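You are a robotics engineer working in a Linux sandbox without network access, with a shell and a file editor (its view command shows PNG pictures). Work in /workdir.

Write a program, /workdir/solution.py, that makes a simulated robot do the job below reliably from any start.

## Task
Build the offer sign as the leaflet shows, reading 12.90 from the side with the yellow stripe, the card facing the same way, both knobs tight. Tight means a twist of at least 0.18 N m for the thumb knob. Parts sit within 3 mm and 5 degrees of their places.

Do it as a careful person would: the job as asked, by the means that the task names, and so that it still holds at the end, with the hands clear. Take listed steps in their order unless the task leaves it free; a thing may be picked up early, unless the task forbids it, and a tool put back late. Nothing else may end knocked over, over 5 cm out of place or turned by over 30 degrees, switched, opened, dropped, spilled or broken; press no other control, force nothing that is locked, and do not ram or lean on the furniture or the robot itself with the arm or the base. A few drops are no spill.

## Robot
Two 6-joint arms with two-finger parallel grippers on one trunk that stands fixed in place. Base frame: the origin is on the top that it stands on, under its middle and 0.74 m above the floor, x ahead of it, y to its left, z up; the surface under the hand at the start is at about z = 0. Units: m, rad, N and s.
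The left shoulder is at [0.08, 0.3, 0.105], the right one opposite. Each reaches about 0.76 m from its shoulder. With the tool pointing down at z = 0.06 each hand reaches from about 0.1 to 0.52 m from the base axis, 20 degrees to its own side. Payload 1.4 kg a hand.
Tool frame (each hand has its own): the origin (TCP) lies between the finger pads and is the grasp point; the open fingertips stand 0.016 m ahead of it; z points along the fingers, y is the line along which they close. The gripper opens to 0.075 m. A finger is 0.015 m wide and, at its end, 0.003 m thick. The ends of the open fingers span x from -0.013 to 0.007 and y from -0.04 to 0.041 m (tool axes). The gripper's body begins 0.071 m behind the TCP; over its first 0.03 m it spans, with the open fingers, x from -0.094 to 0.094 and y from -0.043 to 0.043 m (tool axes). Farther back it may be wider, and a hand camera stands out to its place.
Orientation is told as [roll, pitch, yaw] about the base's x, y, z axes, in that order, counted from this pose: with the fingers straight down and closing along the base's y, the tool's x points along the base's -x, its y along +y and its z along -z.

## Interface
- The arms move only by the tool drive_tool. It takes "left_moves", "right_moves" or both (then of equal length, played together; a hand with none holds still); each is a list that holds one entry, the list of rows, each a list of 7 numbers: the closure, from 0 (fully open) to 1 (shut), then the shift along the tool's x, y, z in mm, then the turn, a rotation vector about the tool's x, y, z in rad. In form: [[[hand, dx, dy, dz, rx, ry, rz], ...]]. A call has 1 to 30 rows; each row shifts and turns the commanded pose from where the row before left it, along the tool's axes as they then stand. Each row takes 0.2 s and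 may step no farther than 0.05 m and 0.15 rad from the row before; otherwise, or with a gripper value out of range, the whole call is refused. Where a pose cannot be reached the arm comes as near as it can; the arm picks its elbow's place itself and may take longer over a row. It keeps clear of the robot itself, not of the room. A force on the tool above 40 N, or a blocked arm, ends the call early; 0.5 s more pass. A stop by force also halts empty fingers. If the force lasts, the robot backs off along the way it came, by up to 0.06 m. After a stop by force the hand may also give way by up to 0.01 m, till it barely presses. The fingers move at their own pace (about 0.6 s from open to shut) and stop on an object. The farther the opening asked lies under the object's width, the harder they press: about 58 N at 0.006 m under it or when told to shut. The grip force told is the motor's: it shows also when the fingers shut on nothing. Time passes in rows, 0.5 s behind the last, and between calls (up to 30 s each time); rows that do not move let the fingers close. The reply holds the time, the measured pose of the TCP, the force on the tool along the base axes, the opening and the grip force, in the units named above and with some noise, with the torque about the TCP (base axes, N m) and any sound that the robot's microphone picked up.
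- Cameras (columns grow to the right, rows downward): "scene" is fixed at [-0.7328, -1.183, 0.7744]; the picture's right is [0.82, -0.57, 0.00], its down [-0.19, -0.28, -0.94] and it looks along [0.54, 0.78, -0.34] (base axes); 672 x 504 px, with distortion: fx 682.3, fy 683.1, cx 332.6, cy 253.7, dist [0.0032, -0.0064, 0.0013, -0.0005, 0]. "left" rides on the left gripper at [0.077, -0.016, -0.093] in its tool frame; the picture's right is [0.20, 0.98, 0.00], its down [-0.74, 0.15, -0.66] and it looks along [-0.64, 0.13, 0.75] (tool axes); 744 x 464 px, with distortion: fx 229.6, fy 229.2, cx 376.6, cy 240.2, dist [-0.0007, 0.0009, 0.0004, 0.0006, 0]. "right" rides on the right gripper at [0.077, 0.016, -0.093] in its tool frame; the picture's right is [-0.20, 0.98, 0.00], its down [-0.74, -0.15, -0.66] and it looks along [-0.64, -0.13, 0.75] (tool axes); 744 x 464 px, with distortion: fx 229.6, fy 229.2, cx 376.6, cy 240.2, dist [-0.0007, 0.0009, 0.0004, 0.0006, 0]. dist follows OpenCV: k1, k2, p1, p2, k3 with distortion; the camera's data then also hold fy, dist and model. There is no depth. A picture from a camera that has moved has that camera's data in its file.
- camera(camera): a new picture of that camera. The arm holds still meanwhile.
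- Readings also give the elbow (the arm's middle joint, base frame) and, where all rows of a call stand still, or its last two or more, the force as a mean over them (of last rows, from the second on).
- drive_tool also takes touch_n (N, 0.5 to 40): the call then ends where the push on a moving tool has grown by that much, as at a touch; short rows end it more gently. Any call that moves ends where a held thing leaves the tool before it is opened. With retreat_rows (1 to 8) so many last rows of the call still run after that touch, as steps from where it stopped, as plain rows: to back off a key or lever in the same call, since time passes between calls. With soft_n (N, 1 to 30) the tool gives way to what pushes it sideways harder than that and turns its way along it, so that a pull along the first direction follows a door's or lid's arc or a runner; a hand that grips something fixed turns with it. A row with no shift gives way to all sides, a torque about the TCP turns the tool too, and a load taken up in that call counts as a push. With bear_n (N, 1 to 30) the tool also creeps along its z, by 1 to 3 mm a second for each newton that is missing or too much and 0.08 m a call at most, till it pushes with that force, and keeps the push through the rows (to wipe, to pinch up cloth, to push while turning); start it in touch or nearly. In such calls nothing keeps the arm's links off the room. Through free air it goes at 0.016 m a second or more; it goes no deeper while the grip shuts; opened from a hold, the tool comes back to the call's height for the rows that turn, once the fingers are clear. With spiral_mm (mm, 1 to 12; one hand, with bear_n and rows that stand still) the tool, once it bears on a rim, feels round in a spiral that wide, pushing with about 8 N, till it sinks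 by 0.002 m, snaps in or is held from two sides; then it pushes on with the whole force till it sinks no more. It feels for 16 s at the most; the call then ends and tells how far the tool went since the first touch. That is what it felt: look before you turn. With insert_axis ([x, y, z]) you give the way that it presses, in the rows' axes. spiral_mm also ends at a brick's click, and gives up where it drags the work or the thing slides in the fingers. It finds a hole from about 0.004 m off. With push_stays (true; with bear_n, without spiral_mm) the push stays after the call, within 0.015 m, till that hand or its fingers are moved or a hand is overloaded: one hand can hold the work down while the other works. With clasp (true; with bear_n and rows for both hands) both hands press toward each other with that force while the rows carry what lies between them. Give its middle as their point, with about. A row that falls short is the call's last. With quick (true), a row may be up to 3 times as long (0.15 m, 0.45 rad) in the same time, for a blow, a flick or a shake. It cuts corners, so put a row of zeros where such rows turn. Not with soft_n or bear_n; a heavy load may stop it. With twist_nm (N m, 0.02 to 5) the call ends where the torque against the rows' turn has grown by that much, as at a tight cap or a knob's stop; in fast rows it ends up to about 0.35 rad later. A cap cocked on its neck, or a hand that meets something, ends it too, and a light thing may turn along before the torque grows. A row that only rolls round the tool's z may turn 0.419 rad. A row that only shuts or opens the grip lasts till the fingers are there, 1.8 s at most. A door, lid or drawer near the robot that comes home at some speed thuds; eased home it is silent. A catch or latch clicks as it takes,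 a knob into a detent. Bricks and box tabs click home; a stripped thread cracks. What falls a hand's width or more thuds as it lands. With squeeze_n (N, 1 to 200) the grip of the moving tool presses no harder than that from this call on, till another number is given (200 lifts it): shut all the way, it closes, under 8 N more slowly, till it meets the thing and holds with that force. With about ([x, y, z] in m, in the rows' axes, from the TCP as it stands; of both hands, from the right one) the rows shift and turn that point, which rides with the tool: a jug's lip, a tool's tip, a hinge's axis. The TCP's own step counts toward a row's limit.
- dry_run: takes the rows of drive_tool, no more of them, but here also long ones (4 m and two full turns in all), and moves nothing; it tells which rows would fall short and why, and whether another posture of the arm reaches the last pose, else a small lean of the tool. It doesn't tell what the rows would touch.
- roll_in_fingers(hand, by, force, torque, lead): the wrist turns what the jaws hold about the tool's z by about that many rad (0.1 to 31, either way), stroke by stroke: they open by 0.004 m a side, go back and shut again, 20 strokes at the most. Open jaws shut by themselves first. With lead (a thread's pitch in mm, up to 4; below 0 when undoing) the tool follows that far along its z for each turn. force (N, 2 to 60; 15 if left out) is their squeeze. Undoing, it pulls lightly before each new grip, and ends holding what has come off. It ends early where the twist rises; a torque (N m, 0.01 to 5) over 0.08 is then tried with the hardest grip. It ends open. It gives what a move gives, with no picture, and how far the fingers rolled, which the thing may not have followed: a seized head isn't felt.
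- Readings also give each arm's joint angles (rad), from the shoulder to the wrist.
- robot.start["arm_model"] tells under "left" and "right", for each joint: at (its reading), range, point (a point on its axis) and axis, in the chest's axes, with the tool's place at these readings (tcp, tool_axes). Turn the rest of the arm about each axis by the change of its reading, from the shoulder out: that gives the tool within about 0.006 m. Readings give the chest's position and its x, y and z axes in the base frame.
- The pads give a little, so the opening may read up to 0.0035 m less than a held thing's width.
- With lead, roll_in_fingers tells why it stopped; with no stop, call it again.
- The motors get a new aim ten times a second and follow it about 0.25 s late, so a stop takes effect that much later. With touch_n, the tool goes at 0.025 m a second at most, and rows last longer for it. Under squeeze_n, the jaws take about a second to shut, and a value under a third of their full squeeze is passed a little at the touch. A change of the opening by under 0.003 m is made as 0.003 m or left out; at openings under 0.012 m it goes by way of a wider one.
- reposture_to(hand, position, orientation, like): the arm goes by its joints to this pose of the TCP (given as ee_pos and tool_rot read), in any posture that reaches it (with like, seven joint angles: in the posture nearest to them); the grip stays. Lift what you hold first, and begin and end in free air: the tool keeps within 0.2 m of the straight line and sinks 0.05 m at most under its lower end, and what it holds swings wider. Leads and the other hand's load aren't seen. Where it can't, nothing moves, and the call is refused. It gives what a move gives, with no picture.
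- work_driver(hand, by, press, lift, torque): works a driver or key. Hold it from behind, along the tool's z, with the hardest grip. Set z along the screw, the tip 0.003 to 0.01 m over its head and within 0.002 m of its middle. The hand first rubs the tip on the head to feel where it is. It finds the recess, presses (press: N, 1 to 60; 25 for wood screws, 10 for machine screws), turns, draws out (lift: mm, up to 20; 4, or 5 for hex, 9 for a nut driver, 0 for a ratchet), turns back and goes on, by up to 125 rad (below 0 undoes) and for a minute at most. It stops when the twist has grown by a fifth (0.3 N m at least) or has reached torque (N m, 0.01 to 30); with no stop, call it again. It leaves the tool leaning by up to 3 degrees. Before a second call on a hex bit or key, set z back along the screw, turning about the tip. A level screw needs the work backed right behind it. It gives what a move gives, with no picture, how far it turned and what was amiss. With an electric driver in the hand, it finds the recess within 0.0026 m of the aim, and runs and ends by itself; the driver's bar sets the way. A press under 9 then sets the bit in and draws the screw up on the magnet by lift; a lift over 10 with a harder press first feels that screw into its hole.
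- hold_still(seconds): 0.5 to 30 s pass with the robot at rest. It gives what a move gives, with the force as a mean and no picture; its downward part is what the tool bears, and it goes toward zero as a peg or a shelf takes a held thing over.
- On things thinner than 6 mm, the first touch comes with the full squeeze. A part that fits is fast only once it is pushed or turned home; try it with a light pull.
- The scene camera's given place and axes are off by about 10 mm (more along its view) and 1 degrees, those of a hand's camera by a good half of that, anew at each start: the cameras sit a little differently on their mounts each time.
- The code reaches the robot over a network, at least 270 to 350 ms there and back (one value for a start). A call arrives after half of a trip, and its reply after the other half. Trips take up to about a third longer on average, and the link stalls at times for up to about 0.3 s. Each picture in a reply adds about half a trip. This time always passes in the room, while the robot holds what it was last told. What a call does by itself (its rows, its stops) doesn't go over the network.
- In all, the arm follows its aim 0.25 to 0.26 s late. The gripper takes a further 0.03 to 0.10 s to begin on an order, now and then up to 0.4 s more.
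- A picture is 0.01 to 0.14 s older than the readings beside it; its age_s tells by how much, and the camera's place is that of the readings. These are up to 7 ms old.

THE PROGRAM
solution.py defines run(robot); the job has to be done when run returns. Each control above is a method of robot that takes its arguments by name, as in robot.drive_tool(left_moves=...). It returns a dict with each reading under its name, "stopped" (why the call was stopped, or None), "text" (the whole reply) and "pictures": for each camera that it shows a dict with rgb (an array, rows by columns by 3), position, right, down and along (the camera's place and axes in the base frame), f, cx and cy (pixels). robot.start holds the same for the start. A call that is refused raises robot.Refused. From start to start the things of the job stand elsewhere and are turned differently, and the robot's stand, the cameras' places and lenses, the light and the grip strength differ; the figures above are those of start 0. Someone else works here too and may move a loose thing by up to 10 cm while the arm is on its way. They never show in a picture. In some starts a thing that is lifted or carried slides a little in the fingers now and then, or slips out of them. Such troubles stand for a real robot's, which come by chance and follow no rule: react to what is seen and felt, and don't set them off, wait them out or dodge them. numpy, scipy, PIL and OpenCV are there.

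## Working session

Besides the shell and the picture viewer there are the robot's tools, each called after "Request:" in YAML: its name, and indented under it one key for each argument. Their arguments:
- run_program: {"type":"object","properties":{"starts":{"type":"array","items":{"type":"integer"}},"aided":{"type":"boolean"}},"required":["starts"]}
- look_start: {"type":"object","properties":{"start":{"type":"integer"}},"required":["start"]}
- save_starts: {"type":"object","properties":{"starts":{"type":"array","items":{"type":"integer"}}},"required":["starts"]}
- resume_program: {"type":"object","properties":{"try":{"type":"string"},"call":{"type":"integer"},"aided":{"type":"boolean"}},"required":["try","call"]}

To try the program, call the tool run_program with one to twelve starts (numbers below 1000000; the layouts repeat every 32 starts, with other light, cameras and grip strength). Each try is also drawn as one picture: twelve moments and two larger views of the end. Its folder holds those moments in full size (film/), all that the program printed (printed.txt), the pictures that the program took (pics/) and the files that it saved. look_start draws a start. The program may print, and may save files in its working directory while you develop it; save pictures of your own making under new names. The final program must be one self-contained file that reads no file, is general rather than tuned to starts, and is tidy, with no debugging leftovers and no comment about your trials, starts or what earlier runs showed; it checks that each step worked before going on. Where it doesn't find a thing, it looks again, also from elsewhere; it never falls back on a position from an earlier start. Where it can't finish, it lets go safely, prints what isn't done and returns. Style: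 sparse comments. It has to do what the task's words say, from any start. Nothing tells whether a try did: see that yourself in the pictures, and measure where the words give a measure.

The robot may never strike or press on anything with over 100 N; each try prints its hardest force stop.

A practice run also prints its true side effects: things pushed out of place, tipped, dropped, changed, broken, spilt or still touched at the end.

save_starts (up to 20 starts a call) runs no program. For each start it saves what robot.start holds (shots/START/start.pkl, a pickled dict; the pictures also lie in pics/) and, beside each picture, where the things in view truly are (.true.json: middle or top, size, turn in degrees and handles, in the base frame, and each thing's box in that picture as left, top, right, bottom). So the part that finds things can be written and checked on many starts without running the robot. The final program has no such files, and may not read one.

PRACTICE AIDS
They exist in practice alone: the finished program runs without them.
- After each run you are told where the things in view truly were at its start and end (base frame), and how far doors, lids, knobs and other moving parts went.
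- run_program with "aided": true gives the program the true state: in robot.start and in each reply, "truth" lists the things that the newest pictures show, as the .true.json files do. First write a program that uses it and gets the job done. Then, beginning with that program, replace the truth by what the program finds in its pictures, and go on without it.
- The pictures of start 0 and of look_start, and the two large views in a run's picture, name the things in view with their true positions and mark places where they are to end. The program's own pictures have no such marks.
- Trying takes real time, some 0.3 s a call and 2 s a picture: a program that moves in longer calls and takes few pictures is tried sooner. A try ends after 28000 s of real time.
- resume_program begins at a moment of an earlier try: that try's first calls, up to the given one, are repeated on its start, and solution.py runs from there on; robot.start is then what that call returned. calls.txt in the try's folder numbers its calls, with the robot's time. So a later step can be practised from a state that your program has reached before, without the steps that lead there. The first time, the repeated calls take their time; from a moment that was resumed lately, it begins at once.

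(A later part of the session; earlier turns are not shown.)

View /workdir/view/a.png

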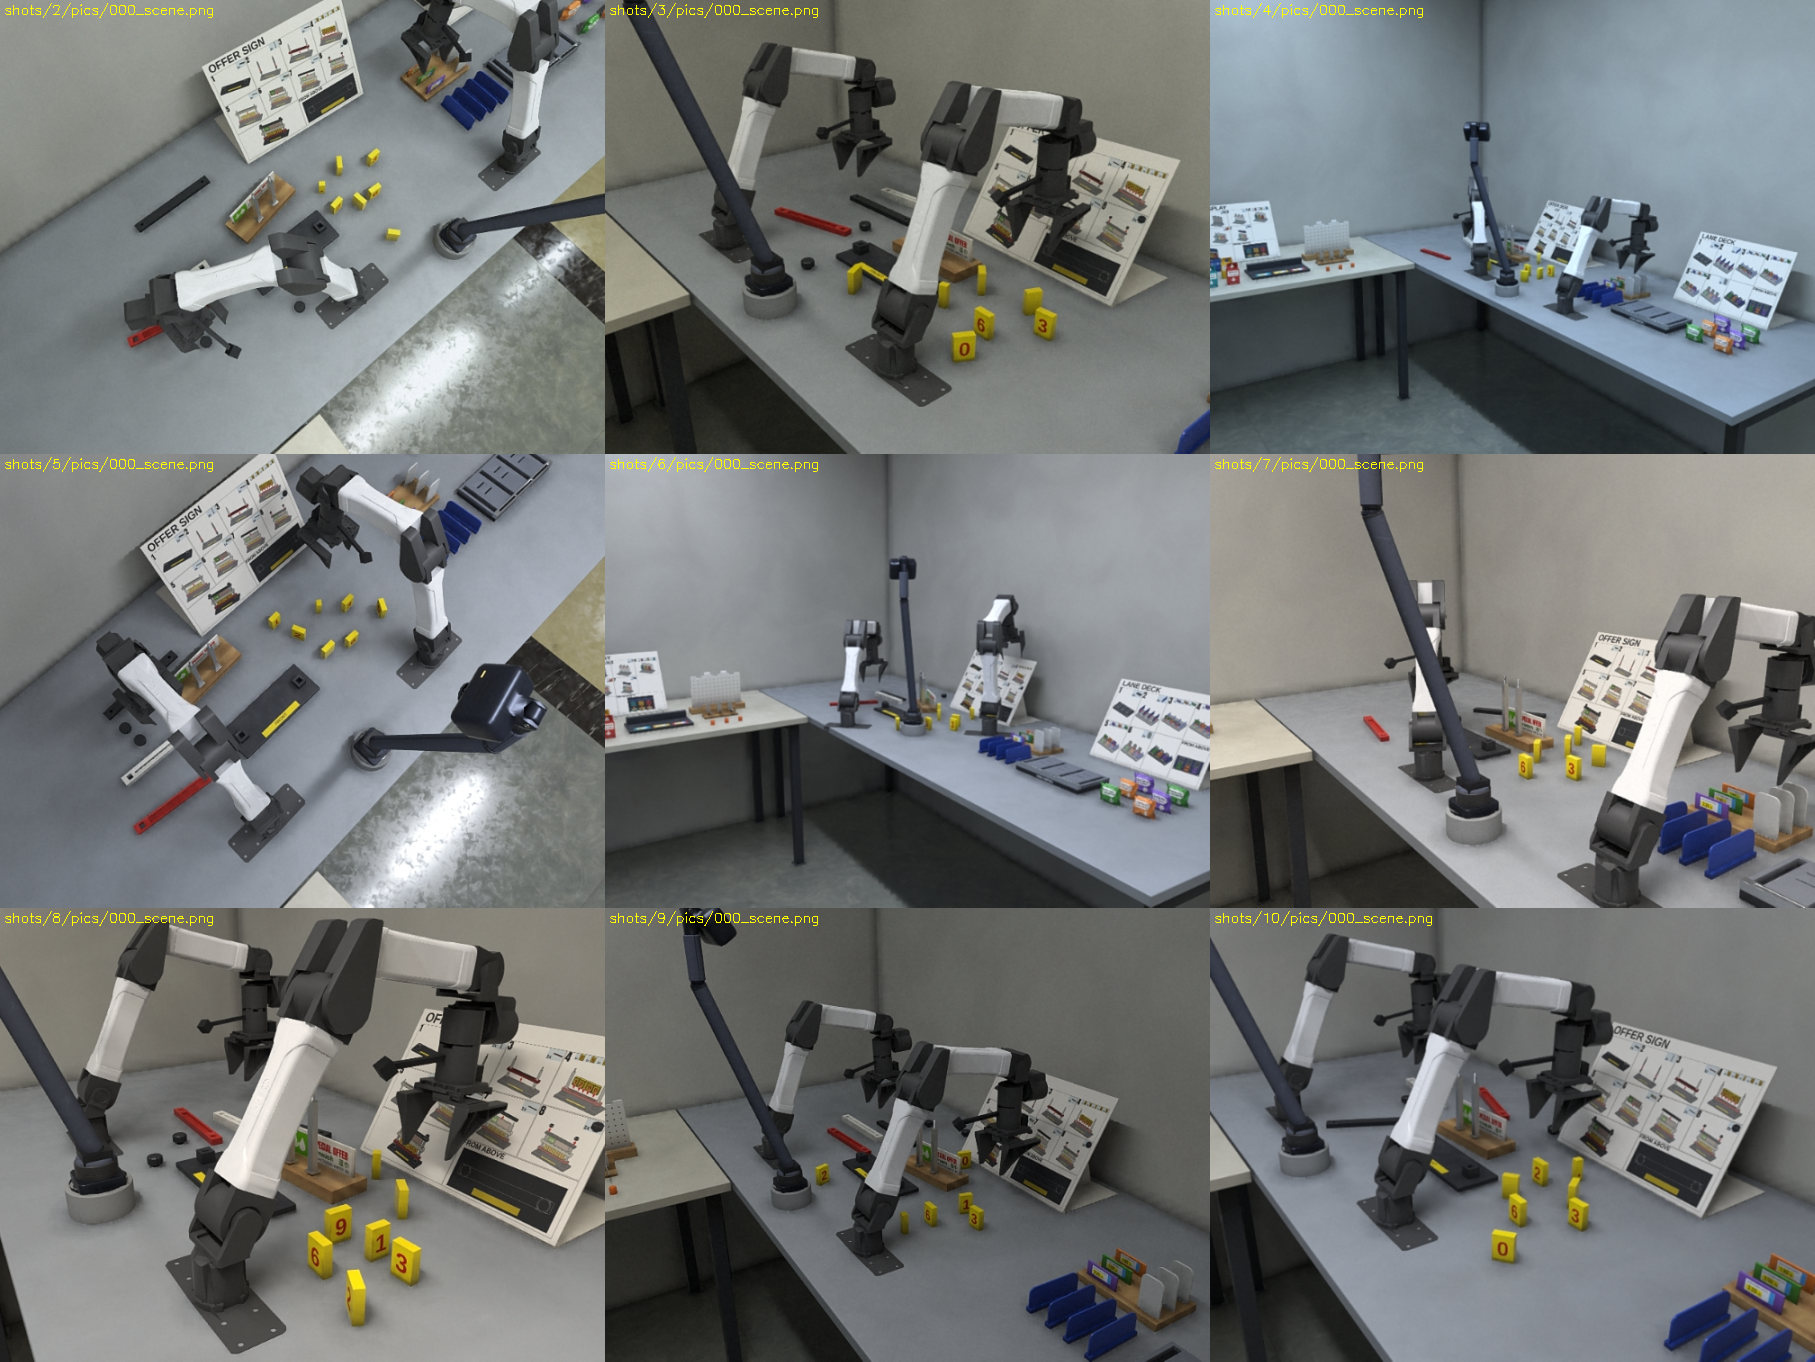

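```bash
cd /workdir; cat > tools/truth.py <<'E'
import json,glob,pickle,numpy as np
def things(s):
    out={}
    for c in ['scene','left','right']:
        for t in json.load(open(f'/workdir/shots/{s}/pics/000_{c}.true.json'))['things']:
            out[(t['name'],tuple(t['centre']))]=t
    return list(out.values())
E
python3 - <<'E'
import sys;sys.path.insert(0,'tools')
from truth import *
names={}
for s in range(32):
    for t in things(s):
        names.setdefault(t['name'],[]).append((s,t))
for n,l in names.items():
    C=np.array([t['centre'] for s,t in l])
    print(n,len(l),set(tuple(t['size']) for s,t in l),C.min(0),C.max(0),set(k for s,t in l for k in t))
for s in range(32):
    st=pickle.load(open(f'shots/{s}/start.pkl','rb'))
    print(s,st['left_ee_pos'],st['right_ee_pos'],st['chest position'],st['pictures']['scene']['position'],st['pictures']['scene']['f'],st['pictures']['left']['f'],st['pictures']['left']['rgb'].shape,st['pictures']['scene']['rgb'].shape,st['pictures']['left']['dist'])
E
```

```text
tile rail 32 {(0.236, 0.024, 0.014)} [ 0.054 -0.015  0.007] [0.536 0.722 0.007] {'tilt', 'yaw', 'box', 'foot_top_z', 'name', 'centre', 'size'}
card rail 32 {(0.236, 0.024, 0.02)} [0.03  0.111 0.01 ] [0.579 0.818 0.01 ] {'tilt', 'yaw', 'box', 'foot_top_z', 'name', 'centre', 'size'}
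top rail 32 {(0.236, 0.024, 0.012)} [0.221 0.043 0.006] [0.647 0.759 0.006] {'tilt', 'yaw', 'box', 'foot_top_z', 'name', 'centre', 'size'}
sign post 62 {(0.02, 0.02, 0.17)} [ 0.293 -0.223  0.091] [0.463 0.497 0.091] {'tilt', 'yaw', 'box', 'foot_top_z', 'name', 'centre', 'size'}
offer card 32 {(0.17, 0.004, 0.062)} [ 0.338 -0.195  0.043] [0.471 0.466 0.043] {'tilt', 'yaw', 'box', 'foot_top_z', 'name', 'centre', 'size'}
figure one tile 32 {(0.031, 0.014, 0.05)} [ 0.035 -0.512  0.025] [0.426 0.129 0.025] {'tilt', 'yaw', 'box', 'foot_top_z', 'name', 'centre', 'size'}
figure two tile 31 {(0.035, 0.014, 0.05)} [ 0.055 -0.447  0.025] [0.527 0.345 0.025] {'tilt', 'yaw', 'box', 'foot_top_z', 'name', 'centre', 'size'}
decimal point tile 31 {(0.017, 0.014, 0.05)} [ 0.05  -0.56   0.025] [0.611 0.279 0.025] {'tilt', 'yaw', 'box', 'foot_top_z', 'name', 'centre', 'size'}
figure nine tile 30 {(0.036, 0.014, 0.05)} [ 0.093 -0.6    0.025] [0.71  0.242 0.025] {'tilt', 'yaw', 'box', 'foot_top_z', 'name', 'centre', 'size'}
figure zero tile 32 {(0.037, 0.014, 0.05)} [ 0.045 -0.604  0.025] [0.529 0.491 0.025] {'tilt', 'yaw', 'box', 'foot_top_z', 'name', 'centre', 'size'}
thumb knob 60 {(0.028, 0.028, 0.02)} [ 0.051 -0.149  0.01 ] [0.677 0.741 0.01 ] {'tilt', 'yaw', 'box', 'foot_top_z', 'name', 'centre', 'size'}
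violet price fence 5 {(0.072, 0.004, 0.04)} [ 0.38  -0.515  0.026] [ 0.38  -0.315  0.026] {'tilt', 'yaw', 'box', 'foot_top_z', 'name', 'centre', 'size'}
aloe price fence 3 {(0.072, 0.004, 0.04)} [ 0.42  -0.315  0.026] [ 0.42  -0.315  0.026] {'tilt', 'yaw', 'box', 'foot_top_z', 'name', 'centre', 'size'}
peach price fence 4 {(0.072, 0.004, 0.04)} [ 0.41  -0.565  0.026] [ 0.46  -0.315  0.026] {'tilt', 'yaw', 'box', 'foot_top_z', 'name', 'centre', 'size'}
slotted plate holder 2 {(0.189, 0.112, 0.016)} [ 0.42  -0.36   0.008] [ 0.42  -0.26   0.008] {'tilt', 'yaw', 'box', 'foot_top_z', 'name', 'centre', 'size'}
figure three tile 20 {(0.034, 0.014, 0.05)} [ 0.265 -0.4    0.025] [ 0.315 -0.2    0.025] {'tilt', 'yaw', 'box', 'foot_top_z', 'name', 'centre', 'size'}
figure six tile 19 {(0.036, 0.014, 0.05)} [ 0.185 -0.43   0.025] [ 0.541 -0.18   0.025] {'tilt', 'yaw', 'foot_top_z', 'name', 'centre', 'size'}
offer sign leaflet 18 {(0.42, 0.193, 0.265)} [ 0.392 -0.428  0.133] [ 0.632 -0.129  0.133] {'tilt', 'yaw', 'box', 'foot_top_z', 'name', 'centre', 'size'}
post holder 19 {(0.2, 0.08, 0.024)} [ 0.354 -0.194  0.012] [0.446 0.177 0.012] {'tilt', 'yaw', 'box', 'foot_top_z', 'name', 'centre', 'size'}
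back stop 6 {(0.046, 0.004, 0.084)} [ 0.38  -0.325  0.048] [ 0.46  -0.325  0.048] {'tilt', 'yaw', 'box', 'foot_top_z', 'name', 'centre', 'size'}
sign base 10 {(0.26, 0.096, 0.036)} [ 0.2   -0.212  0.018] [0.354 0.15  0.018] {'tilt', 'yaw', 'box', 'foot_top_z', 'name', 'centre', 'size'}
0 [0.3977, 0.2931, 0.1128] [0.3985, -0.2929, 0.1215] [-0.0001, 0.0001, 0.1051] [-0.7328 -1.183   0.7744] 682.3 229.6 (464, 744, 3) (504, 672, 3) [-0.0007  0.0009  0.0004  0.0006  0.    ]
1 [0.3977, 0.2936, 0.1205] [0.3979, -0.2929, 0.1209] [-0.0, -0.0, 0.105] [-0.3267  0.6454  0.3751] 621.5 229.6 (464, 744, 3) (504, 672, 3) [-0.0007  0.0009  0.0004  0.0006  0.    ]
2 [0.188, 0.6316, 0.1072] [0.3973, -0.2936, 0.1217] [0.0001, -0.0, 0.1051] [-0.0665  0.546   1.1136] 493.7 229.6 (464, 744, 3) (504, 672, 3) [-0.0007  0.0009  0.0004  0.0006  0.    ]
3 [0.3982, 0.2933, 0.1148] [0.3981, -0.2938, 0.1222] [0.0, 0.0, 0.1049] [-0.4671 -0.935   0.6203] 682.3 229.6 (464, 744, 3) (504, 672, 3) [-0.0007  0.0009  0.0004  0.0006  0.    ]
4 [0.1862, 0.6301, 0.1145] [0.3983, -0.2941, 0.121] [-0.0, 0.0, 0.105] [-1.4158 -2.0036  0.7987] 682.3 229.6 (464, 744, 3) (504, 672, 3) [-0.0007  0.0009  0.0004  0.0006  0.    ]
5 [0.3973, 0.2928, 0.1179] [0.3971, -0.2939, 0.1257] [0.0001, 0.0001, 0.105] [-0.0956  0.3539  1.3925] 623.4 229.6 (464, 744, 3) (504, 672, 3) [-0.0007  0.0009  0.0004  0.0006  0.    ]
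6 [0.3988, 0.2929, 0.1379] [0.2965, -0.3729, 0.2918] [-0.0002, 0.0001, 0.105] [-2.3382 -0.5124  0.6926] 682.3 229.6 (464, 744, 3) (504, 672, 3) [-0.0007  0.0009  0.0004  0.0006  0.    ]
7 [0.193, 0.6282, 0.1046] [0.397, -0.2942, 0.1205] [-0.0, 0.0, 0.1049] [-0.4995 -0.8716  0.4932] 670.7 229.6 (464, 744, 3) (504, 672, 3) [-0.0007  0.0009  0.0004  0.0006  0.    ]
8 [0.3974, 0.2928, 0.1049] [0.3983, -0.2943, 0.1202] [0.0, -0.0, 0.1049] [-0.17   -0.8208  0.4183] 605.3 229.6 (464, 744, 3) (504, 672, 3) [-0.0007  0.0009  0.0004  0.0006  0.    ]
9 [0.3944, 0.2935, 0.1139] [0.3987, -0.2941, 0.121] [-0.0, 0.0001, 0.1049] [-0.461  -1.3568  0.737 ] 682.3 229.6 (464, 744, 3) (504, 672, 3) [-0.0007  0.0009  0.0004  0.0006  0.    ]
10 [0.3972, 0.2926, 0.1125] [0.3976, -0.2933, 0.1212] [0.0001, -0.0, 0.1048] [-0.3259 -1.1826  0.5645] 682.3 229.6 (464, 744, 3) (504, 672, 3) [-0.0007  0.0009  0.0004  0.0006  0.    ]
11 [0.1857, 0.6299, 0.1134] [0.3992, -0.2939, 0.1211] [0.0, 0.0001, 0.105] [-0.434  -0.4046  0.589 ] 654.8 229.6 (464, 744, 3) (504, 672, 3) [-0.0007  0.0009  0.0004  0.0006  0.    ]
12 [0.3979, 0.2925, 0.1118] [0.3984, -0.2931, 0.1208] [0.0001, 0.0001, 0.105] [-0.3817  0.7189  0.5189] 633.8 229.6 (464, 744, 3) (504, 672, 3) [-0.0007  0.0009  0.0004  0.0006  0.    ]
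13 [0.398, 0.2932, 0.1129] [0.3985, -0.2929, 0.1215] [-0.0003, -0.0001, 0.105] [-0.0656 -1.172   0.3969] 682.3 229.6 (464, 744, 3) (504, 672, 3) [-0.0007  0.0009  0.0004  0.0006  0.    ]
14 [0.3972, 0.2933, 0.1152] [0.3976, -0.2931, 0.122] [-0.0001, 0.0001, 0.1049] [-0.1052  0.4348  1.3456] 682.3 229.6 (464, 744, 3) (504, 672, 3) [-0.0007  0.0009  0.0004  0.0006  0.    ]
15 [0.3979, 0.2936, 0.1214] [0.3985, -0.2945, 0.1206] [-0.0, 0.0001, 0.1052] [-0.2366  0.4051  1.396 ] 609.0 229.6 (464, 744, 3) (504, 672, 3) [-0.0007  0.0009  0.0004  0.0006  0.    ]
16 [0.3971, 0.293, 0.1116] [0.3981, -0.2934, 0.1206] [-0.0001, -0.0001, 0.1051] [-1.0046 -1.8946  0.8019] 682.3 229.6 (464, 744, 3) (504, 672, 3) [-0.0007  0.0009  0.0004  0.0006  0.    ]
17 [0.397, 0.2928, 0.1121] [0.3982, -0.294, 0.1203] [-0.0001, -0.0001, 0.1049] [-0.4364 -0.8019  0.5659] 640.1 229.6 (464, 744, 3) (504, 672, 3) [-0.0007  0.0009  0.0004  0.0006  0.    ]
18 [0.398, 0.294, 0.114] [0.397, -0.2934, 0.1223] [0.0, -0.0002, 0.1049] [-0.1901 -0.0896  1.3782] 682.3 229.6 (464, 744, 3) (504, 672, 3) [-0.0007  0.0009  0.0004  0.0006  0.    ]
19 [0.398, 0.2931, 0.1136] [0.3981, -0.2927, 0.1205] [-0.0, 0.0, 0.1049] [-0.1115 -0.0345  1.4253] 682.3 229.6 (464, 744, 3) (504, 672, 3) [-0.0007  0.0009  0.0004  0.0006  0.    ]
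20 [0.3983, 0.2936, 0.114] [0.3971, -0.2934, 0.1219] [0.0001, 0.0002, 0.1051] [-0.0736 -0.0762  1.4497] 682.3 229.6 (464, 744, 3) (504, 672, 3) [-0.0007  0.0009  0.0004  0.0006  0.    ]
21 [0.3984, 0.293, 0.1131] [0.3975, -0.2937, 0.1214] [0.0001, 0.0001, 0.105] [-0.069  -0.0069  1.4341] 682.3 229.6 (464, 744, 3) (504, 672, 3) [-0.0007  0.0009  0.0004  0.0006  0.    ]
22 [0.3981, 0.292, 0.1129] [0.3974, -0.2926, 0.1212] [0.0002, -0.0002, 0.105] [0.0266 0.2024 1.1244] 449.4 229.6 (464, 744, 3) (504, 672, 3) [-0.0007  0.0009  0.0004  0.0006  0.    ]
23 [0.3972, 0.2935, 0.113] [0.3982, -0.2939, 0.1208] [0.0001, 0.0, 0.1049] [-0.6303 -0.7543  0.6289] 682.3 229.6 (464, 744, 3) (504, 672, 3) [-0.0007  0.0009  0.0004  0.0006  0.    ]
24 [0.3982, 0.2929, 0.1134] [0.3978, -0.2942, 0.121] [-0.0001, -0.0001, 0.105] [0.0294 0.0291 1.0656] 458.1 229.6 (464, 744, 3) (504, 672, 3) [-0.0007  0.0009  0.0004  0.0006  0.    ]
25 [0.3978, 0.2933, 0.1121] [0.3981, -0.2944, 0.121] [0.0, 0.0, 0.1049] [-0.1236  0.4916  1.3663] 682.3 229.6 (464, 744, 3) (504, 672, 3) [-0.0007  0.0009  0.0004  0.0006  0.    ]
26 [0.3989, 0.2925, 0.1175] [0.3975, -0.2939, 0.1208] [-0.0, 0.0, 0.1049] [-0.1773 -0.8564  0.5622] 601.4 229.6 (464, 744, 3) (504, 672, 3) [-0.0007  0.0009  0.0004  0.0006  0.    ]
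27 [0.3975, 0.2937, 0.1184] [0.3973, -0.2942, 0.1208] [0.0001, -0.0, 0.1049] [-0.3424 -0.7967  0.5235] 604.9 229.6 (464, 744, 3) (504, 672, 3) [-0.0007  0.0009  0.0004  0.0006  0.    ]
28 [0.398, 0.2931, 0.1128] [0.3981, -0.293, 0.1211] [-0.0001, -0.0, 0.105] [-0.0111 -0.816   0.4715] 539.0 229.6 (464, 744, 3) (504, 672, 3) [-0.0007  0.0009  0.0004  0.0006  0.    ]
29 [0.3985, 0.2936, 0.1139] [0.3975, -0.2938, 0.1224] [0.0001, -0.0, 0.105] [-0.0889  0.0251  0.6166] 310.2 229.6 (464, 744, 3) (504, 672, 3) [-0.0007  0.0009  0.0004  0.0006  0.    ]
30 [0.3876, 0.2211, 0.1479] [0.3989, -0.2933, 0.121] [0.0, -0.0002, 0.1049] [ 0.4177 -1.4134  0.6343] 682.3 229.6 (464, 744, 3) (504, 672, 3) [-0.0007  0.0009  0.0004  0.0006  0.    ]
31 [0.397, 0.2939, 0.1133] [0.3971, -0.2924, 0.1211] [0.0002, 0.0001, 0.105] [-0.777  -1.6672  0.8895] 682.3 229.6 (464, 744, 3) (504, 672, 3) [-0.0007  0.0009  0.0004  0.0006  0.    ]
```

```bash
cd /workdir; cat > tools/plan_view.py <<'E'
import sys;sys.path.insert(0,'/workdir/tools')
from truth import *
from mont import mont
import cv2
col={'tile rail':(0,0,220),'card rail':(255,255,255),'top rail':(40,40,40),'sign post':(200,200,0),'offer card':(0,200,0),'thumb knob':(0,0,0),'sign base':(60,60,60),'post holder':(40,110,170),'offer sign leaflet':(200,200,200)}
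def draw(th,S=330):
    im=np.full((int(0.95*S),int(1.8*S),3),140,np.uint8)
    P=lambda x,y:(int((1.0-y)*S),int((0.82-x)*S))
    for y in (0.3,-0.3):
        cv2.circle(im,P(0.06,y),int(0.04*S),(255,0,0),2)
        for r in (0.3,0.5): cv2.circle(im,P(0.06,y),int(r*S),(200,130,130),1)
    cv2.circle(im,P(0,0),int(0.045*S),(255,0,0),2)
    for t in sorted(th,key=lambda t:-t['size'][0]*t['size'][1]):
        a=np.radians(t['yaw']);u=np.array([np.cos(a),np.sin(a)]);v=np.array([-u[1],u[0]]);c=np.array(t['centre'][:2]);sx,sy=t['size'][:2]
        pts=np.array([P(*(c+i*u*sx/2+j*v*sy/2)) for i,j in((1,1),(1,-1),(-1,-1),(-1,1))])
        cc=col.get(t['name'],(0,230,255) if 'tile' in t['name'] else (255,0,255))
        cv2.fillPoly(im,[pts],cc)
        if t['name'].endswith('tile'):
            cv2.putText(im,{'one':'1','two':'2','nine':'9','zero':'0','three':'3','six':'6','point':'.'}[t['name'].split()[1]],(P(*c)[0]+5,P(*c)[1]),0,0.4,(0,0,160),1)
    return im
if __name__=='__main__':
    a,b=int(sys.argv[1]),int(sys.argv[2])
    mont([draw(things(s)) for s in range(a,b)],sys.argv[3],3,1.0,[str(s) for s in range(a,b)])
E
python3 tools/plan_view.py 0 15 view/a.png; python3 tools/plan_view.py 15 32 view/b.png
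```

```text
(no output)
```

View /workdir/view/a.png

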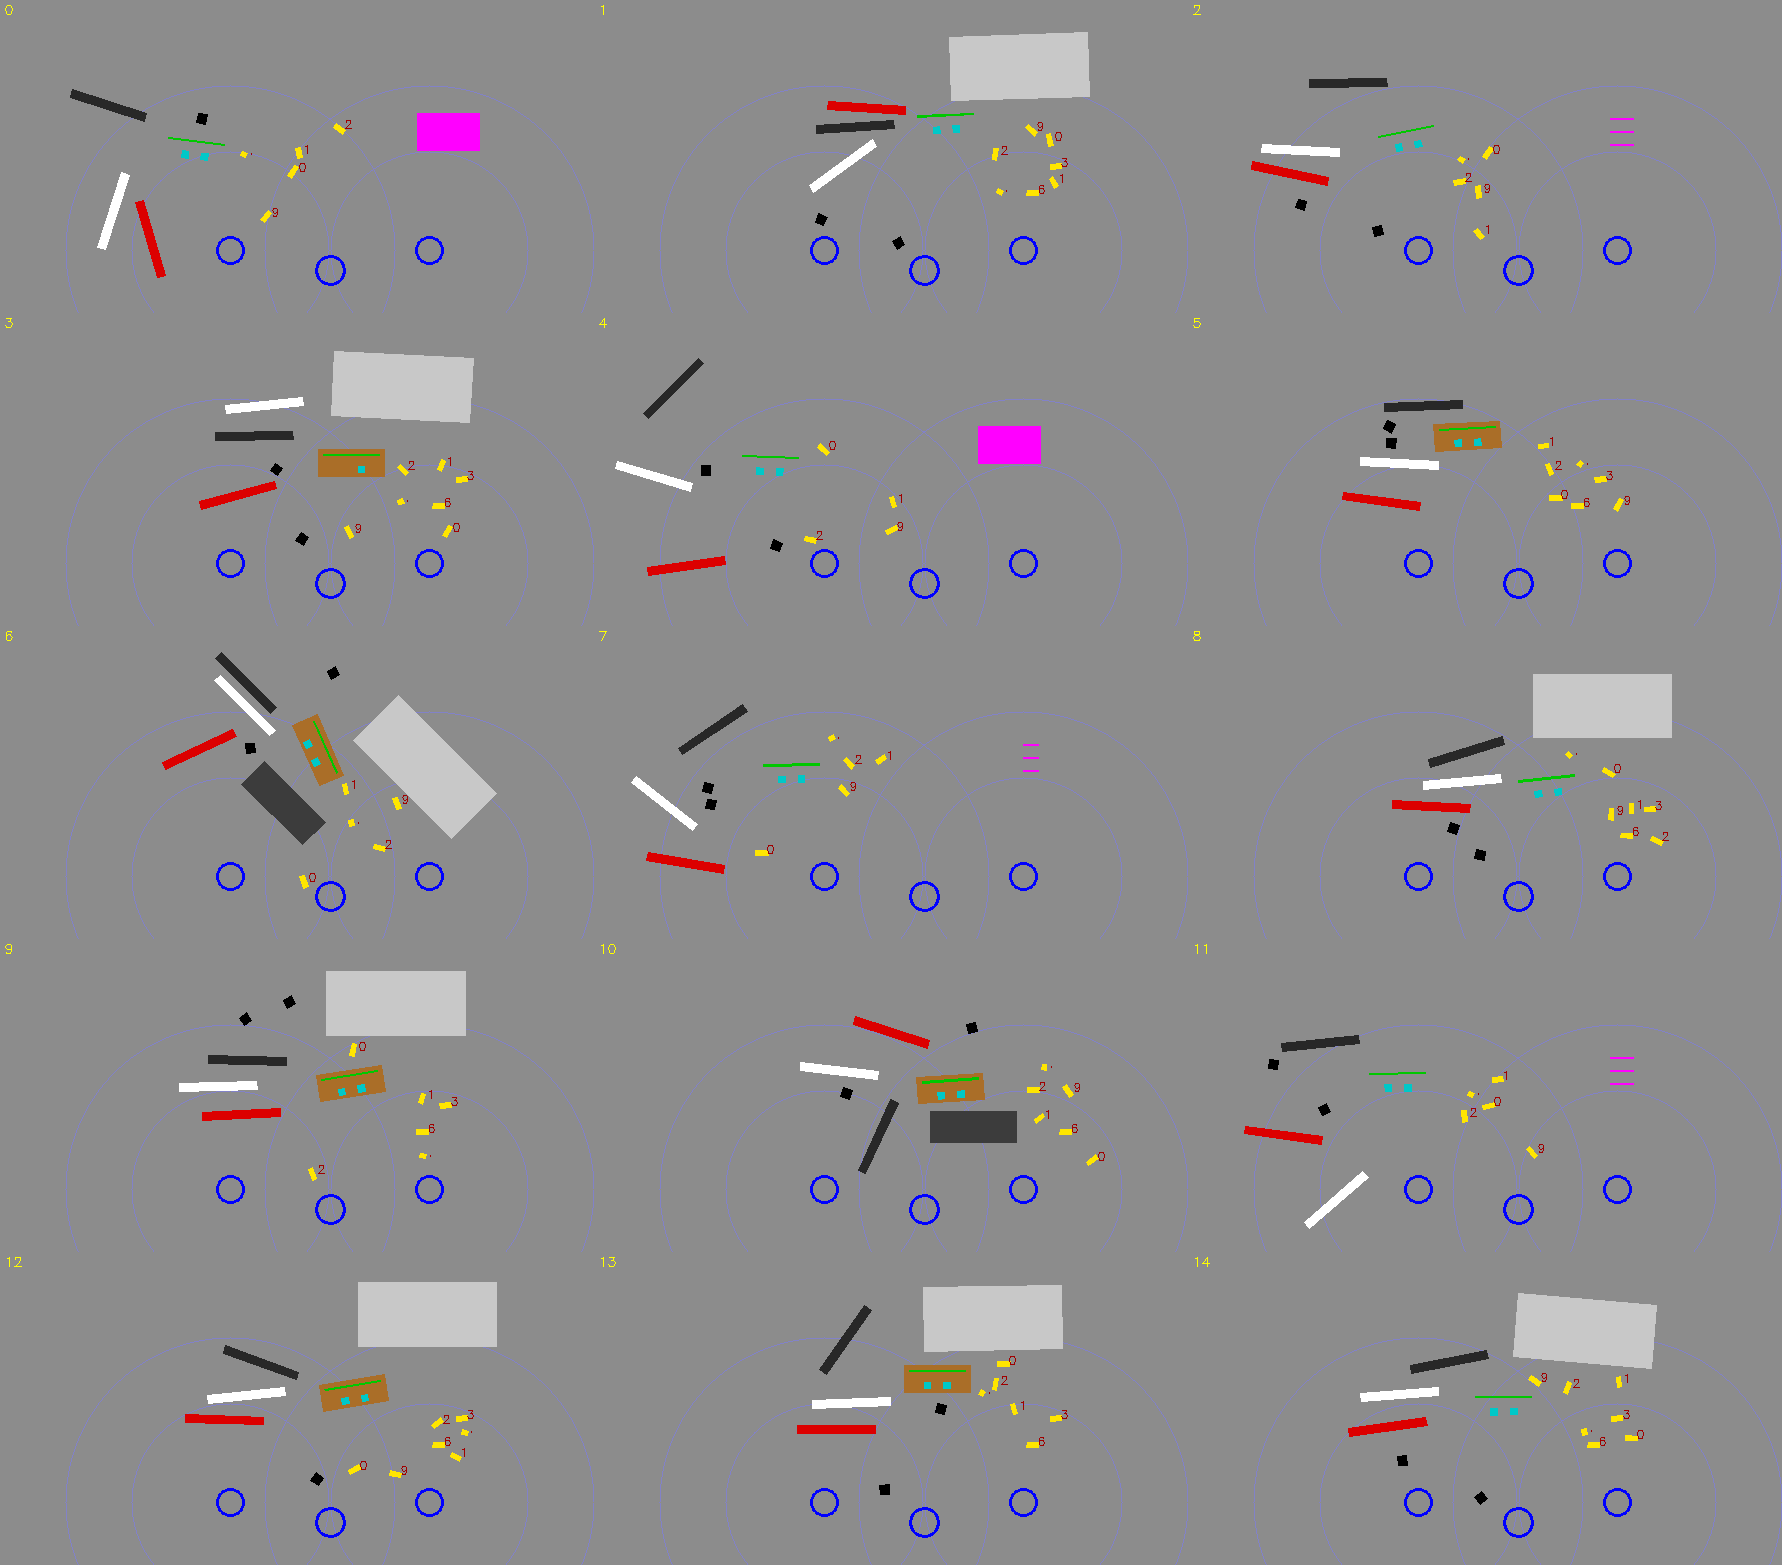

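View /workdir/view/b.png

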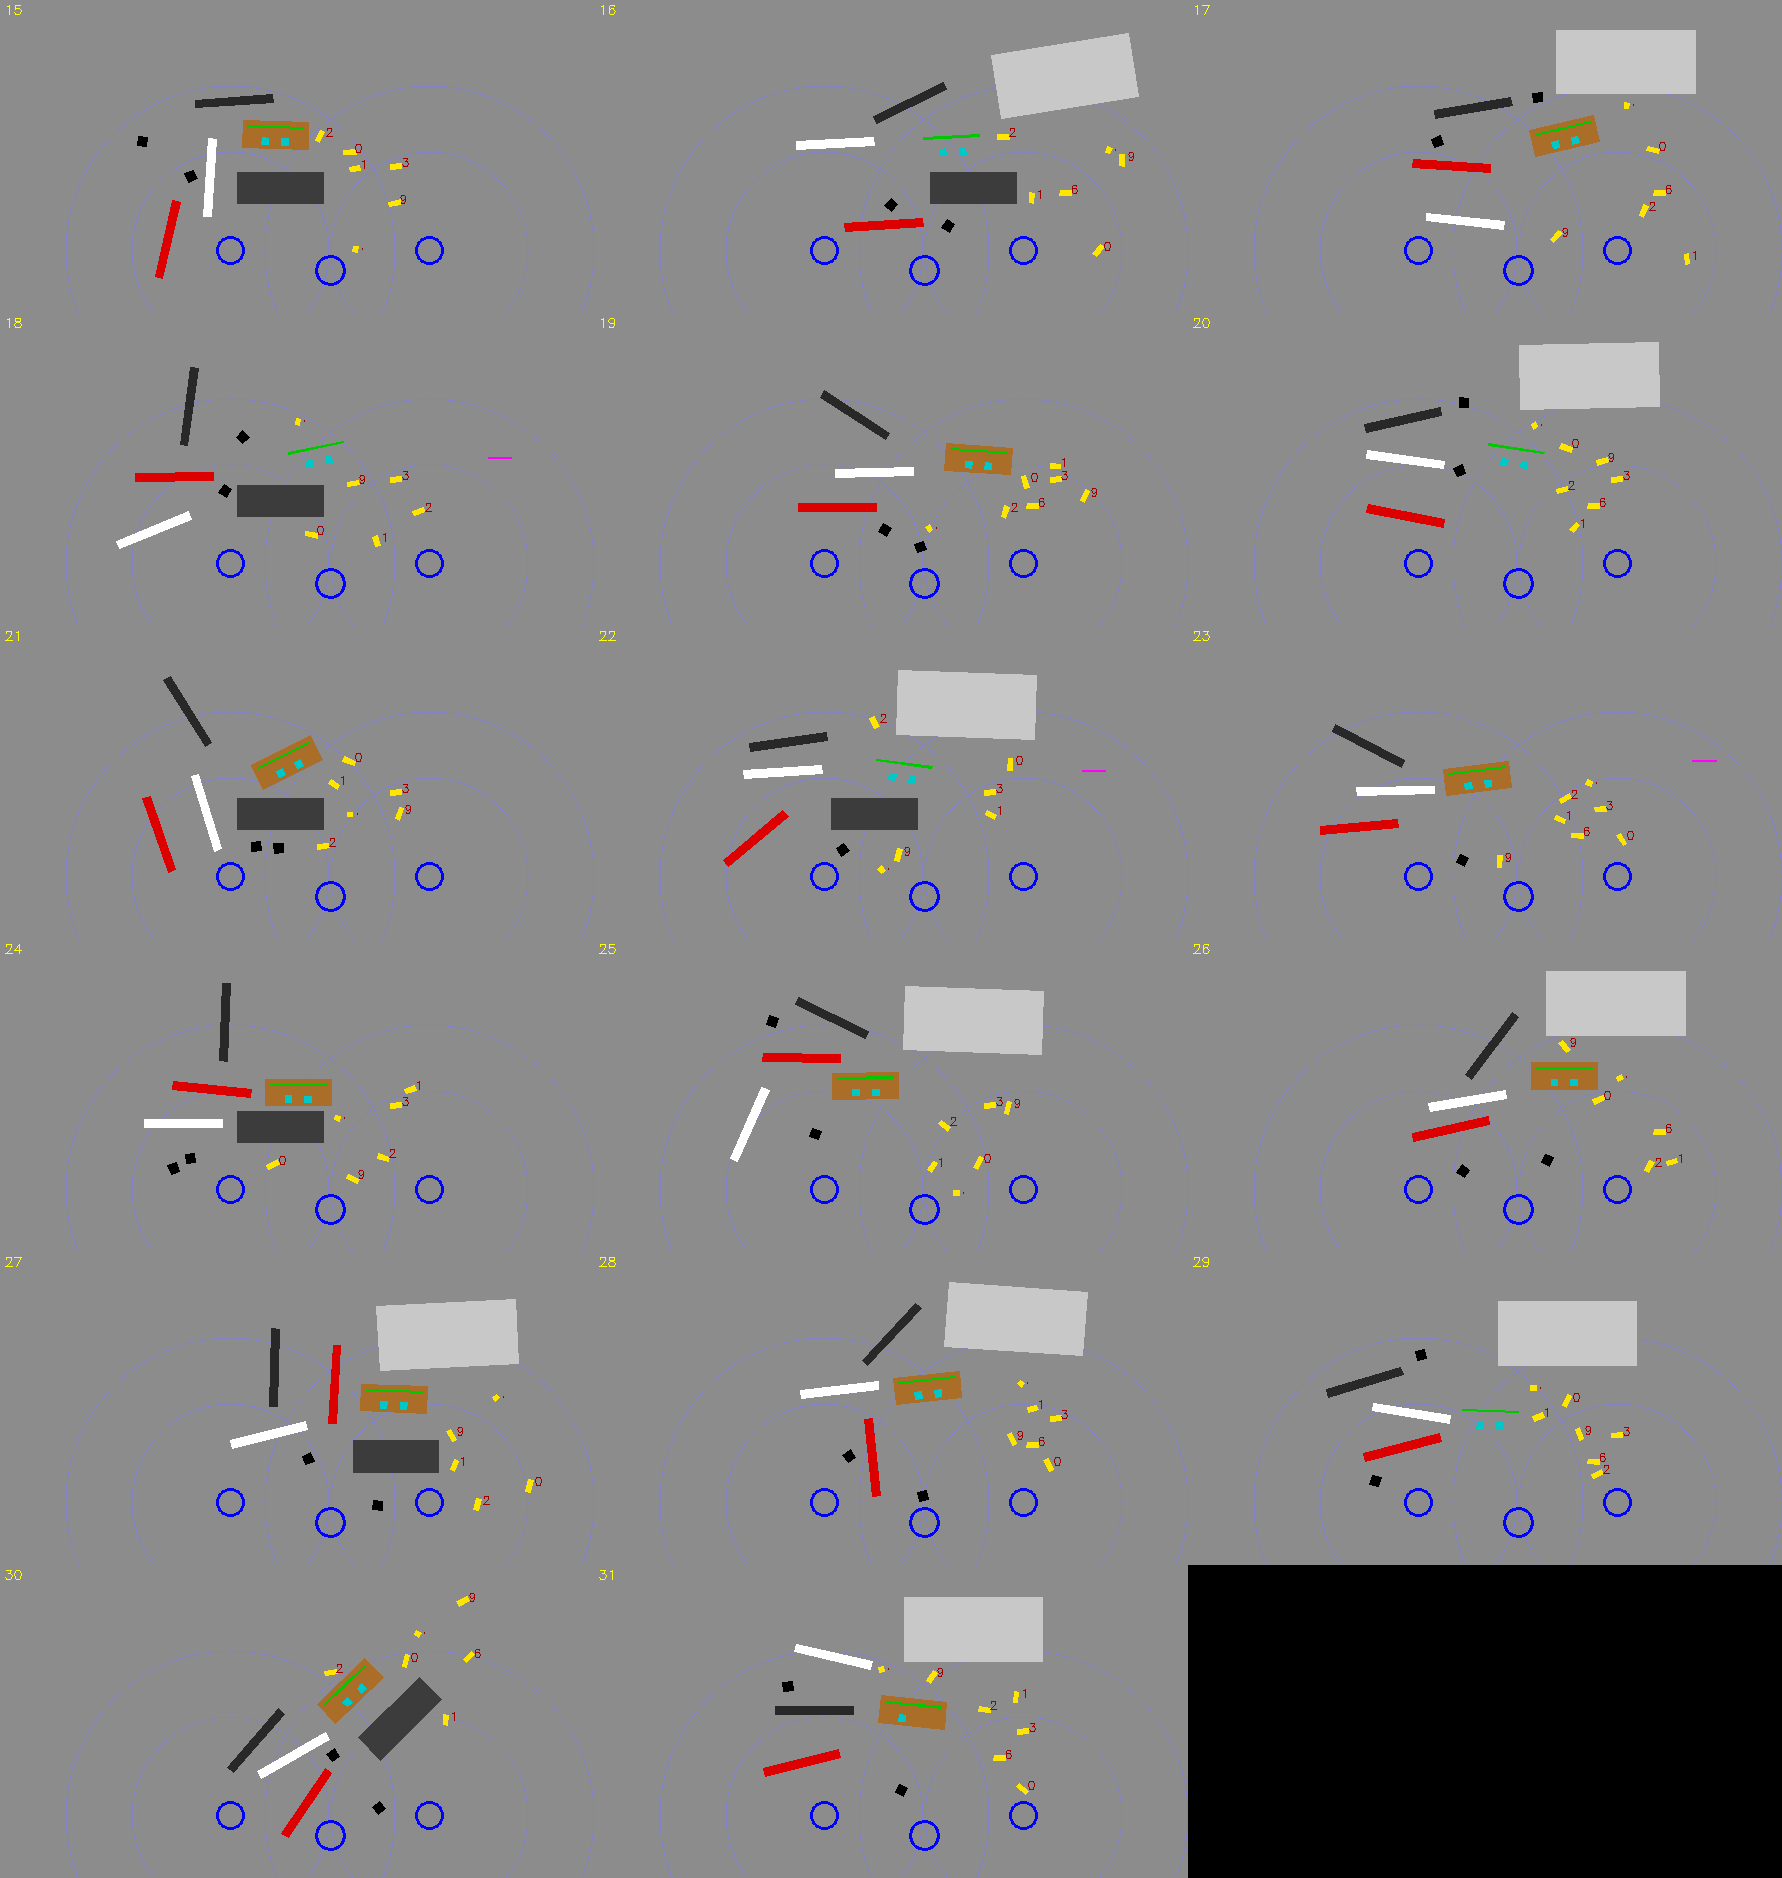

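```bash
cd /workdir; cat > tools/lib0.py <<'E'
import numpy as np, pickle, time
from scipy.spatial.transform import Rotation as Rot
R0=np.diag([-1.,1,-1])
def rpy(r,p,y): return Rot.from_euler('xyz',[r,p,y]).as_matrix()@R0
def pose(rep,h): return np.array(rep[h+'_ee_pos']),rpy(*rep[h+'_tool_rot'])
LOG=[]
class Bot:
    def __init__(s,robot):
        s.r=robot; s.last=robot.start; s.grip={'left':0,'right':0}
        s.cmd={h:pose(robot.start,h) for h in ('left','right')}
        LOG.append(('start',None,robot.start))
    def rows(s,p,R,p1,R1,g,step=0.04,turn=0.13):
        rv=Rot.from_matrix(R.T@R1).as_rotvec()
        n=int(max(1,np.ceil(np.linalg.norm(p1-p)/step),np.ceil(np.linalg.norm(rv)/turn)))
        out=[];Rk=R
        for k in range(n):
            out.append([float(g),*(Rk.T@(p1-p)/n*1000).tolist(),*(rv/n).tolist()])
            Rk=Rk@Rot.from_rotvec(rv/n).as_matrix()
        return out
    def move(s,h,p1,R1,g=None,frm='cmd',step=0.04,**kw):
        if g is None: g=s.grip[h]
        s.grip[h]=g
        p,R=s.cmd[h] if frm=='cmd' else pose(s.last,h)
        p1=np.array(p1,float)
        rows=s.rows(p,R,p1,R1,g,step)
        for i in range(0,len(rows),30):
            t=time.time()
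            s.last=s.r.drive_tool(**{h+'_moves':[rows[i:i+30]]},**kw)
            LOG.append(('move',(h,p1,R1,g,kw),s.last))
        s.cmd[h]=(p1,R1)
        pm,Rm=pose(s.last,h)
        print(h,'to',p1.round(3),'err mm',((pm-p1)*1000).round(1),'deg',np.degrees(Rot.from_matrix(Rm@R1.T).as_rotvec()).round(1),'F',s.last[h+'_force'],s.last['stopped'],list(s.last['pictures']),s.last['clock'])
        return s.last
    def cam(s,c):
        r=s.r.camera(camera=c); LOG.append(('cam',c,r)); return r
def save():
    pickle.dump(LOG,open('log.pkl','wb'))
E
cat tools/lib0.py > solution.py; cat >> solution.py <<'E'
def run(robot):
    b=Bot(robot)
    print([m for m in dir(robot) if not m.startswith('_')])
    r=b.move('right',[0.36,-0.29,0.22],rpy(0,0,0)); print(r['text']); print(list(r))
    r=b.cam('right'); print(r['text']); print(list(r))
    for y in (-0.40,-0.29,-0.18):
        for z in (0.16,0.08):
            b.move('right',[0.47,y,z+0.04],rpy(0,-0.35,0)); b.cam('right')
    b.move('right',[0.36,-0.29,0.25],rpy(0,0,0))
    b.move('left',[0.33,0.25,0.25],rpy(0,0,0));b.cam('left')
    b.move('left',[0.30,0.05,0.22],rpy(0,0,-0.6));b.cam('left')
    b.move('left',[0.26,-0.02,0.12],rpy(0,0.3,-0.6));b.cam('left')
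    b.move('left',[0.33,0.2,0.2],rpy(0,0,0));b.cam('left')
    b.move('left',[0.36,0.2,0.06],rpy(0,0.2,0));b.cam('left')
    b.cam('scene')
    save()
E
```

```text
(no output)
```

Request:
run_program:
  starts: [1]
  aided: true

```text
start 1: the program ran to its end; ended at 29 s after 26 calls; force stops 1, the hardest at 84 N; side effects: ps top is still touched; picture: runs/004_start1/film.png
truly, at the start (base frame, m): tile rail middle [0.493, 0.174, 0.007], turned 86.0 degrees; card rail middle [0.317, 0.245, 0.01], turned -54.0 degrees; top rail middle [0.435, 0.208, 0.006], turned -86.0 degrees; sign post middle [0.425, -0.038, 0.091], turned -87.0 degrees; sign post middle [0.429, -0.098, 0.091], turned -87.0 degrees; offer card middle [0.471, -0.066, 0.043], turned -87.0 degrees; figure one tile middle [0.267, -0.393, 0.025], turned -148.0 degrees; figure two tile middle [0.353, -0.216, 0.025], turned -6.0 degrees; decimal point tile middle [0.239, -0.23, 0.025], turned -120.0 degrees; figure nine tile middle [0.425, -0.326, 0.025], turned -134.0 degrees; figure zero tile middle [0.395, -0.381, 0.025], turned 13.0 degrees; thumb knob middle [0.154, 0.312, 0.01], turned -22.0 degrees; thumb knob middle [0.083, 0.077, 0.01], turned 121.0 degrees; figure three tile middle [0.315, -0.4, 0.025], turned -86.0 degrees; figure six tile middle [0.235, -0.33, 0.025], turned -92.0 degrees; offer sign leaflet middle [0.618, -0.289, 0.133], turned -88.0 degrees
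truly, at the end (base frame, m): tile rail middle [0.493, 0.174, 0.007], turned 86.0 degrees; card rail middle [0.317, 0.245, 0.01], turned -54.0 degrees; top rail middle [0.438, 0.207, 0.006], turned -86.0 degrees; sign post middle [0.426, -0.031, 0.091], turned -90.0 degrees; sign post middle [0.426, -0.098, 0.091], turned -90.0 degrees; offer card middle [0.467, -0.069, 0.043], turned -90.0 degrees; figure one tile middle [0.267, -0.393, 0.025], turned -148.0 degrees; figure two tile middle [0.353, -0.216, 0.025], turned -6.0 degrees; decimal point tile middle [0.239, -0.23, 0.025], turned -120.0 degrees; figure nine tile middle [0.425, -0.326, 0.025], turned -134.0 degrees; figure zero tile middle [0.395, -0.381, 0.025], turned 13.0 degrees; thumb knob middle [0.154, 0.312, 0.01], turned -22.0 degrees; thumb knob middle [0.083, 0.077, 0.01], turned 121.0 degrees; figure three tile middle [0.315, -0.4, 0.025], turned -86.0 degrees; figure six tile middle [0.235, -0.33, 0.025], turned -92.0 degrees; offer sign leaflet middle [0.618, -0.289, 0.133], turned -88.0 degrees
, -1.7, -1.6]
right_wrist_torque: [0.06, -0.06, 0.01]
right_finger_gap: 0.0749
right_finger_force: 0.1
right_joint angles: [0.014, 0.428, 0.0, 1.232, 1.52, 1.555, 0.016]
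right_elbow: [0.189, -0.2981, 0.3452]
right hand out of reach, approached as far as the arm can: row 2 (row 2: joint 4 at its end (1 is at the shoulder); short by 0.033 m and 0.0 rad)
right joints allow a turn about the tool's z of: [2.094, -2.094]
chest position: [-0.0, -0.0, 0.105]
chest axes: [[1.0, 0.0, 0.0], [0.0, 1.0, 0.0], [0.0, 0.0, 1.0]]
['stopped', 'text', 'clock', 'left_ee_pos', 'left_tool_rot', 'left_force', 'left_wrist_torque', 'left_finger_gap', 'left_finger_force', 'left_joint angles', 'left_elbow', 'right_ee_pos', 'right_tool_rot', 'right_force', 'right_wrist_torque', 'right_finger_gap', 'right_finger_force', 'right_joint angles', 'right_elbow', 'right hand out of reach, approached as far as the arm can', "right joints allow a turn about the tool's z of", 'chest position', 'chest axes', 'truth', 'pictures']
taken
['stopped', 'text', 'taken', 'truth', 'pictures']
right to [ 0.47 -0.4   0.2 ] err mm [ 10.   -2.8 -66.6] deg [-0.2  2.7 -1.6] F [-6.7, 1.5, -2.7] None [] 3.3
right to [ 0.47 -0.4   0.12] err mm [ 14.8  -2.6 -61.2] deg [ 0.2  2.3 -0.6] F [0.7, -0.9, 1.5] None [] 5.4
right to [ 0.47 -0.29  0.2 ] err mm [ 28.3   0.  -79.9] deg [1.3 0.9 1.3] F [0.9, -0.1, -1.3] None [] 7.6
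right to [ 0.47 -0.29  0.12] err mm [ 14.5  -1.7 -66.4] deg [1.1 3.  0.4] F [3.8, -0.4, 0.8] None [] 9.6
right to [ 0.47 -0.18  0.2 ] err mm [ 27.   -0.1 -56.9] deg [ 2.  -2.1  1.4] F [-5.3, -1.8, -2.8] None [] 11.8
right to [ 0.47 -0.18  0.12] err mm [ 16.5  -2.  -58.5] deg [0.9 1.8 0.4] F [1.5, -0.2, 1.2] None [] 13.8
right to [ 0.36 -0.29  0.25] err mm [ 42.4  17.  -96.6] deg [-0.5 -1.4 -0.5] F [0.2, 0.7, -2.3] None [] 16.4
left to [0.33 0.25 0.25] err mm [ 47.3  31.7 -96.2] deg [-0.7  1.1 -0.3] F [-0.1, 0.4, -1.7] None [] 17.6
left to [0.3  0.05 0.22] err mm [ 43.6  29.4 -82.1] deg [-1.4 -0.1  0.4] F [-5.1, 3.5, -1.9] None [] 20.4
left to [ 0.26 -0.02  0.12] err mm [ 62.5  53.5 -52.9] deg [-4.3 -5.7 -0.7] F [-4.9, 4.7, -2.2] None [] 22.5
left to [0.33 0.2  0.2 ] err mm [ 52.4  62.1 -75.1] deg [-2.4 -2.7  1. ] F [1.8, 0.5, 0.8] None [] 25.4
left to [0.36 0.2  0.06] err mm [ 44.1  56.3 -41.6] deg [-2.6 -4.   1.4] F [4.9, -0.9, 0.3] stopped in row 4 (left hand): the force on the tool passed its limit at 84 N (the readings are from after the stop); the commanded pose is now the measured one [] 27.8
```

```bash
cd /workdir; ls runs/004_start1 runs/004_start1/pics; head -c 1500 runs/004_start1/printed.txt; cat runs/004_start1/calls.txt | cut -c1-200 | head -8; python3 - <<'E'
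import cv2,glob,sys
sys.path.insert(0,'tools')
from mont import mont
fs=sorted(glob.glob('runs/004_start1/pics/*_right.png'))
print(fs)
mont([cv2.rotate(cv2.imread(f),cv2.ROTATE_180) for f in fs[-6:]],'view/a.png',2,1.25)
E
```

```text
runs/004_start1:
calls.txt
film
film.png
log.pkl
pics
printed.txt
solution.py

runs/004_start1/pics:
000_left.json
000_left.png
000_right.json
000_right.png
000_scene.json
000_scene.png
002_right.json
002_right.png
004_right.json
004_right.png
007_right.json
007_right.png
009_right.json
009_right.png
011_right.json
011_right.png
014_right.json
014_right.png
016_right.json
016_right.png
020_left.json
020_left.png
022_left.json
022_left.png
024_left.json
024_left.png
027_left.json
027_left.png
029_left.json
029_left.png
031_scene.json
031_scene.png
['Refused', 'start']
right to [ 0.36 -0.29  0.22] err mm [ 25.6  -2.  -74.6] deg [ 0.9  2.2 -0.1] F [0.2, -1.7, -1.6] None [] 1.2
clock: 1.2
left_ee_pos: [0.3978, 0.2932, 0.1205]
left_tool_rot: [-0.012, 0.01, 0.004]
left_force: [1.4, -1.0, 0.1]
left_wrist_torque: [-0.02, -0.04, 0.0]
left_finger_gap: 0.0749
left_finger_force: 0.0
left_joint angles: [0.012, 0.442, 0.0, 1.306, 1.407, 1.559, 0.016]
left_elbow: [0.193, 0.2979, 0.3441]
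right_ee_pos: [0.3856, -0.292, 0.1454]
right_tool_rot: [0.015, 0.038, -0.002]
right_force: [0.2, -1.7, -1.6]
right_wrist_torque: [0.06, -0.06, 0.01]
right_finger_gap: 0.0749
right_finger_force: 0.1
right_joint angles: [0.014, 0.428, 0.0, 1.232, 1.52, 1.555, 0.016]
right_elbow: [0.189, -0.2981, 0.3452]
right hand out of reach, approached as far as the arm can: row 2 (row 2: joint 4 at its end (1 is at the shoulder); short by 0.033 m and 0.0 rad)
right joints allow a turn about the tool's z of: [2.094, -2.094]
chest position: [-0.0, -0.0, 0.105]
chest axes: [[1.0, 0.0, 0.0], [0.0, 1.0, 0.0], [0.0, 0.0, 1.0]]
['stopped', 'text', 'clock', 'left_ee_pos', 'left_tool_rot', 'left_force', 'left_wrist_torque', 'left_finger_gap', 'left_finger_force', 'left_joint angles', 'left_elbow', 'right_ee_pos', 'right_tool_rot', 'right_force', 'right_wrist_torque', 'right_finger_gap', 'right_finger_force', 'right_joint angles', 'right_elbow', 'right hand out of reach, approached as far as the arm can', "right joints allow a turn about the tool's z of", 'chest position', '1 1.2 s drive_tool
2 1.5 s camera
3 3.3 s drive_tool
4 3.7 s camera
5 5.4 s drive_tool
6 5.7 s camera
7 7.6 s drive_tool
8 8.0 s camera
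['runs/004_start1/pics/000_right.png', 'runs/004_start1/pics/002_right.png', 'runs/004_start1/pics/004_right.png', 'runs/004_start1/pics/007_right.png', 'runs/004_start1/pics/009_right.png', 'runs/004_start1/pics/011_right.png', 'runs/004_start1/pics/014_right.png', 'runs/004_start1/pics/016_right.png']
```

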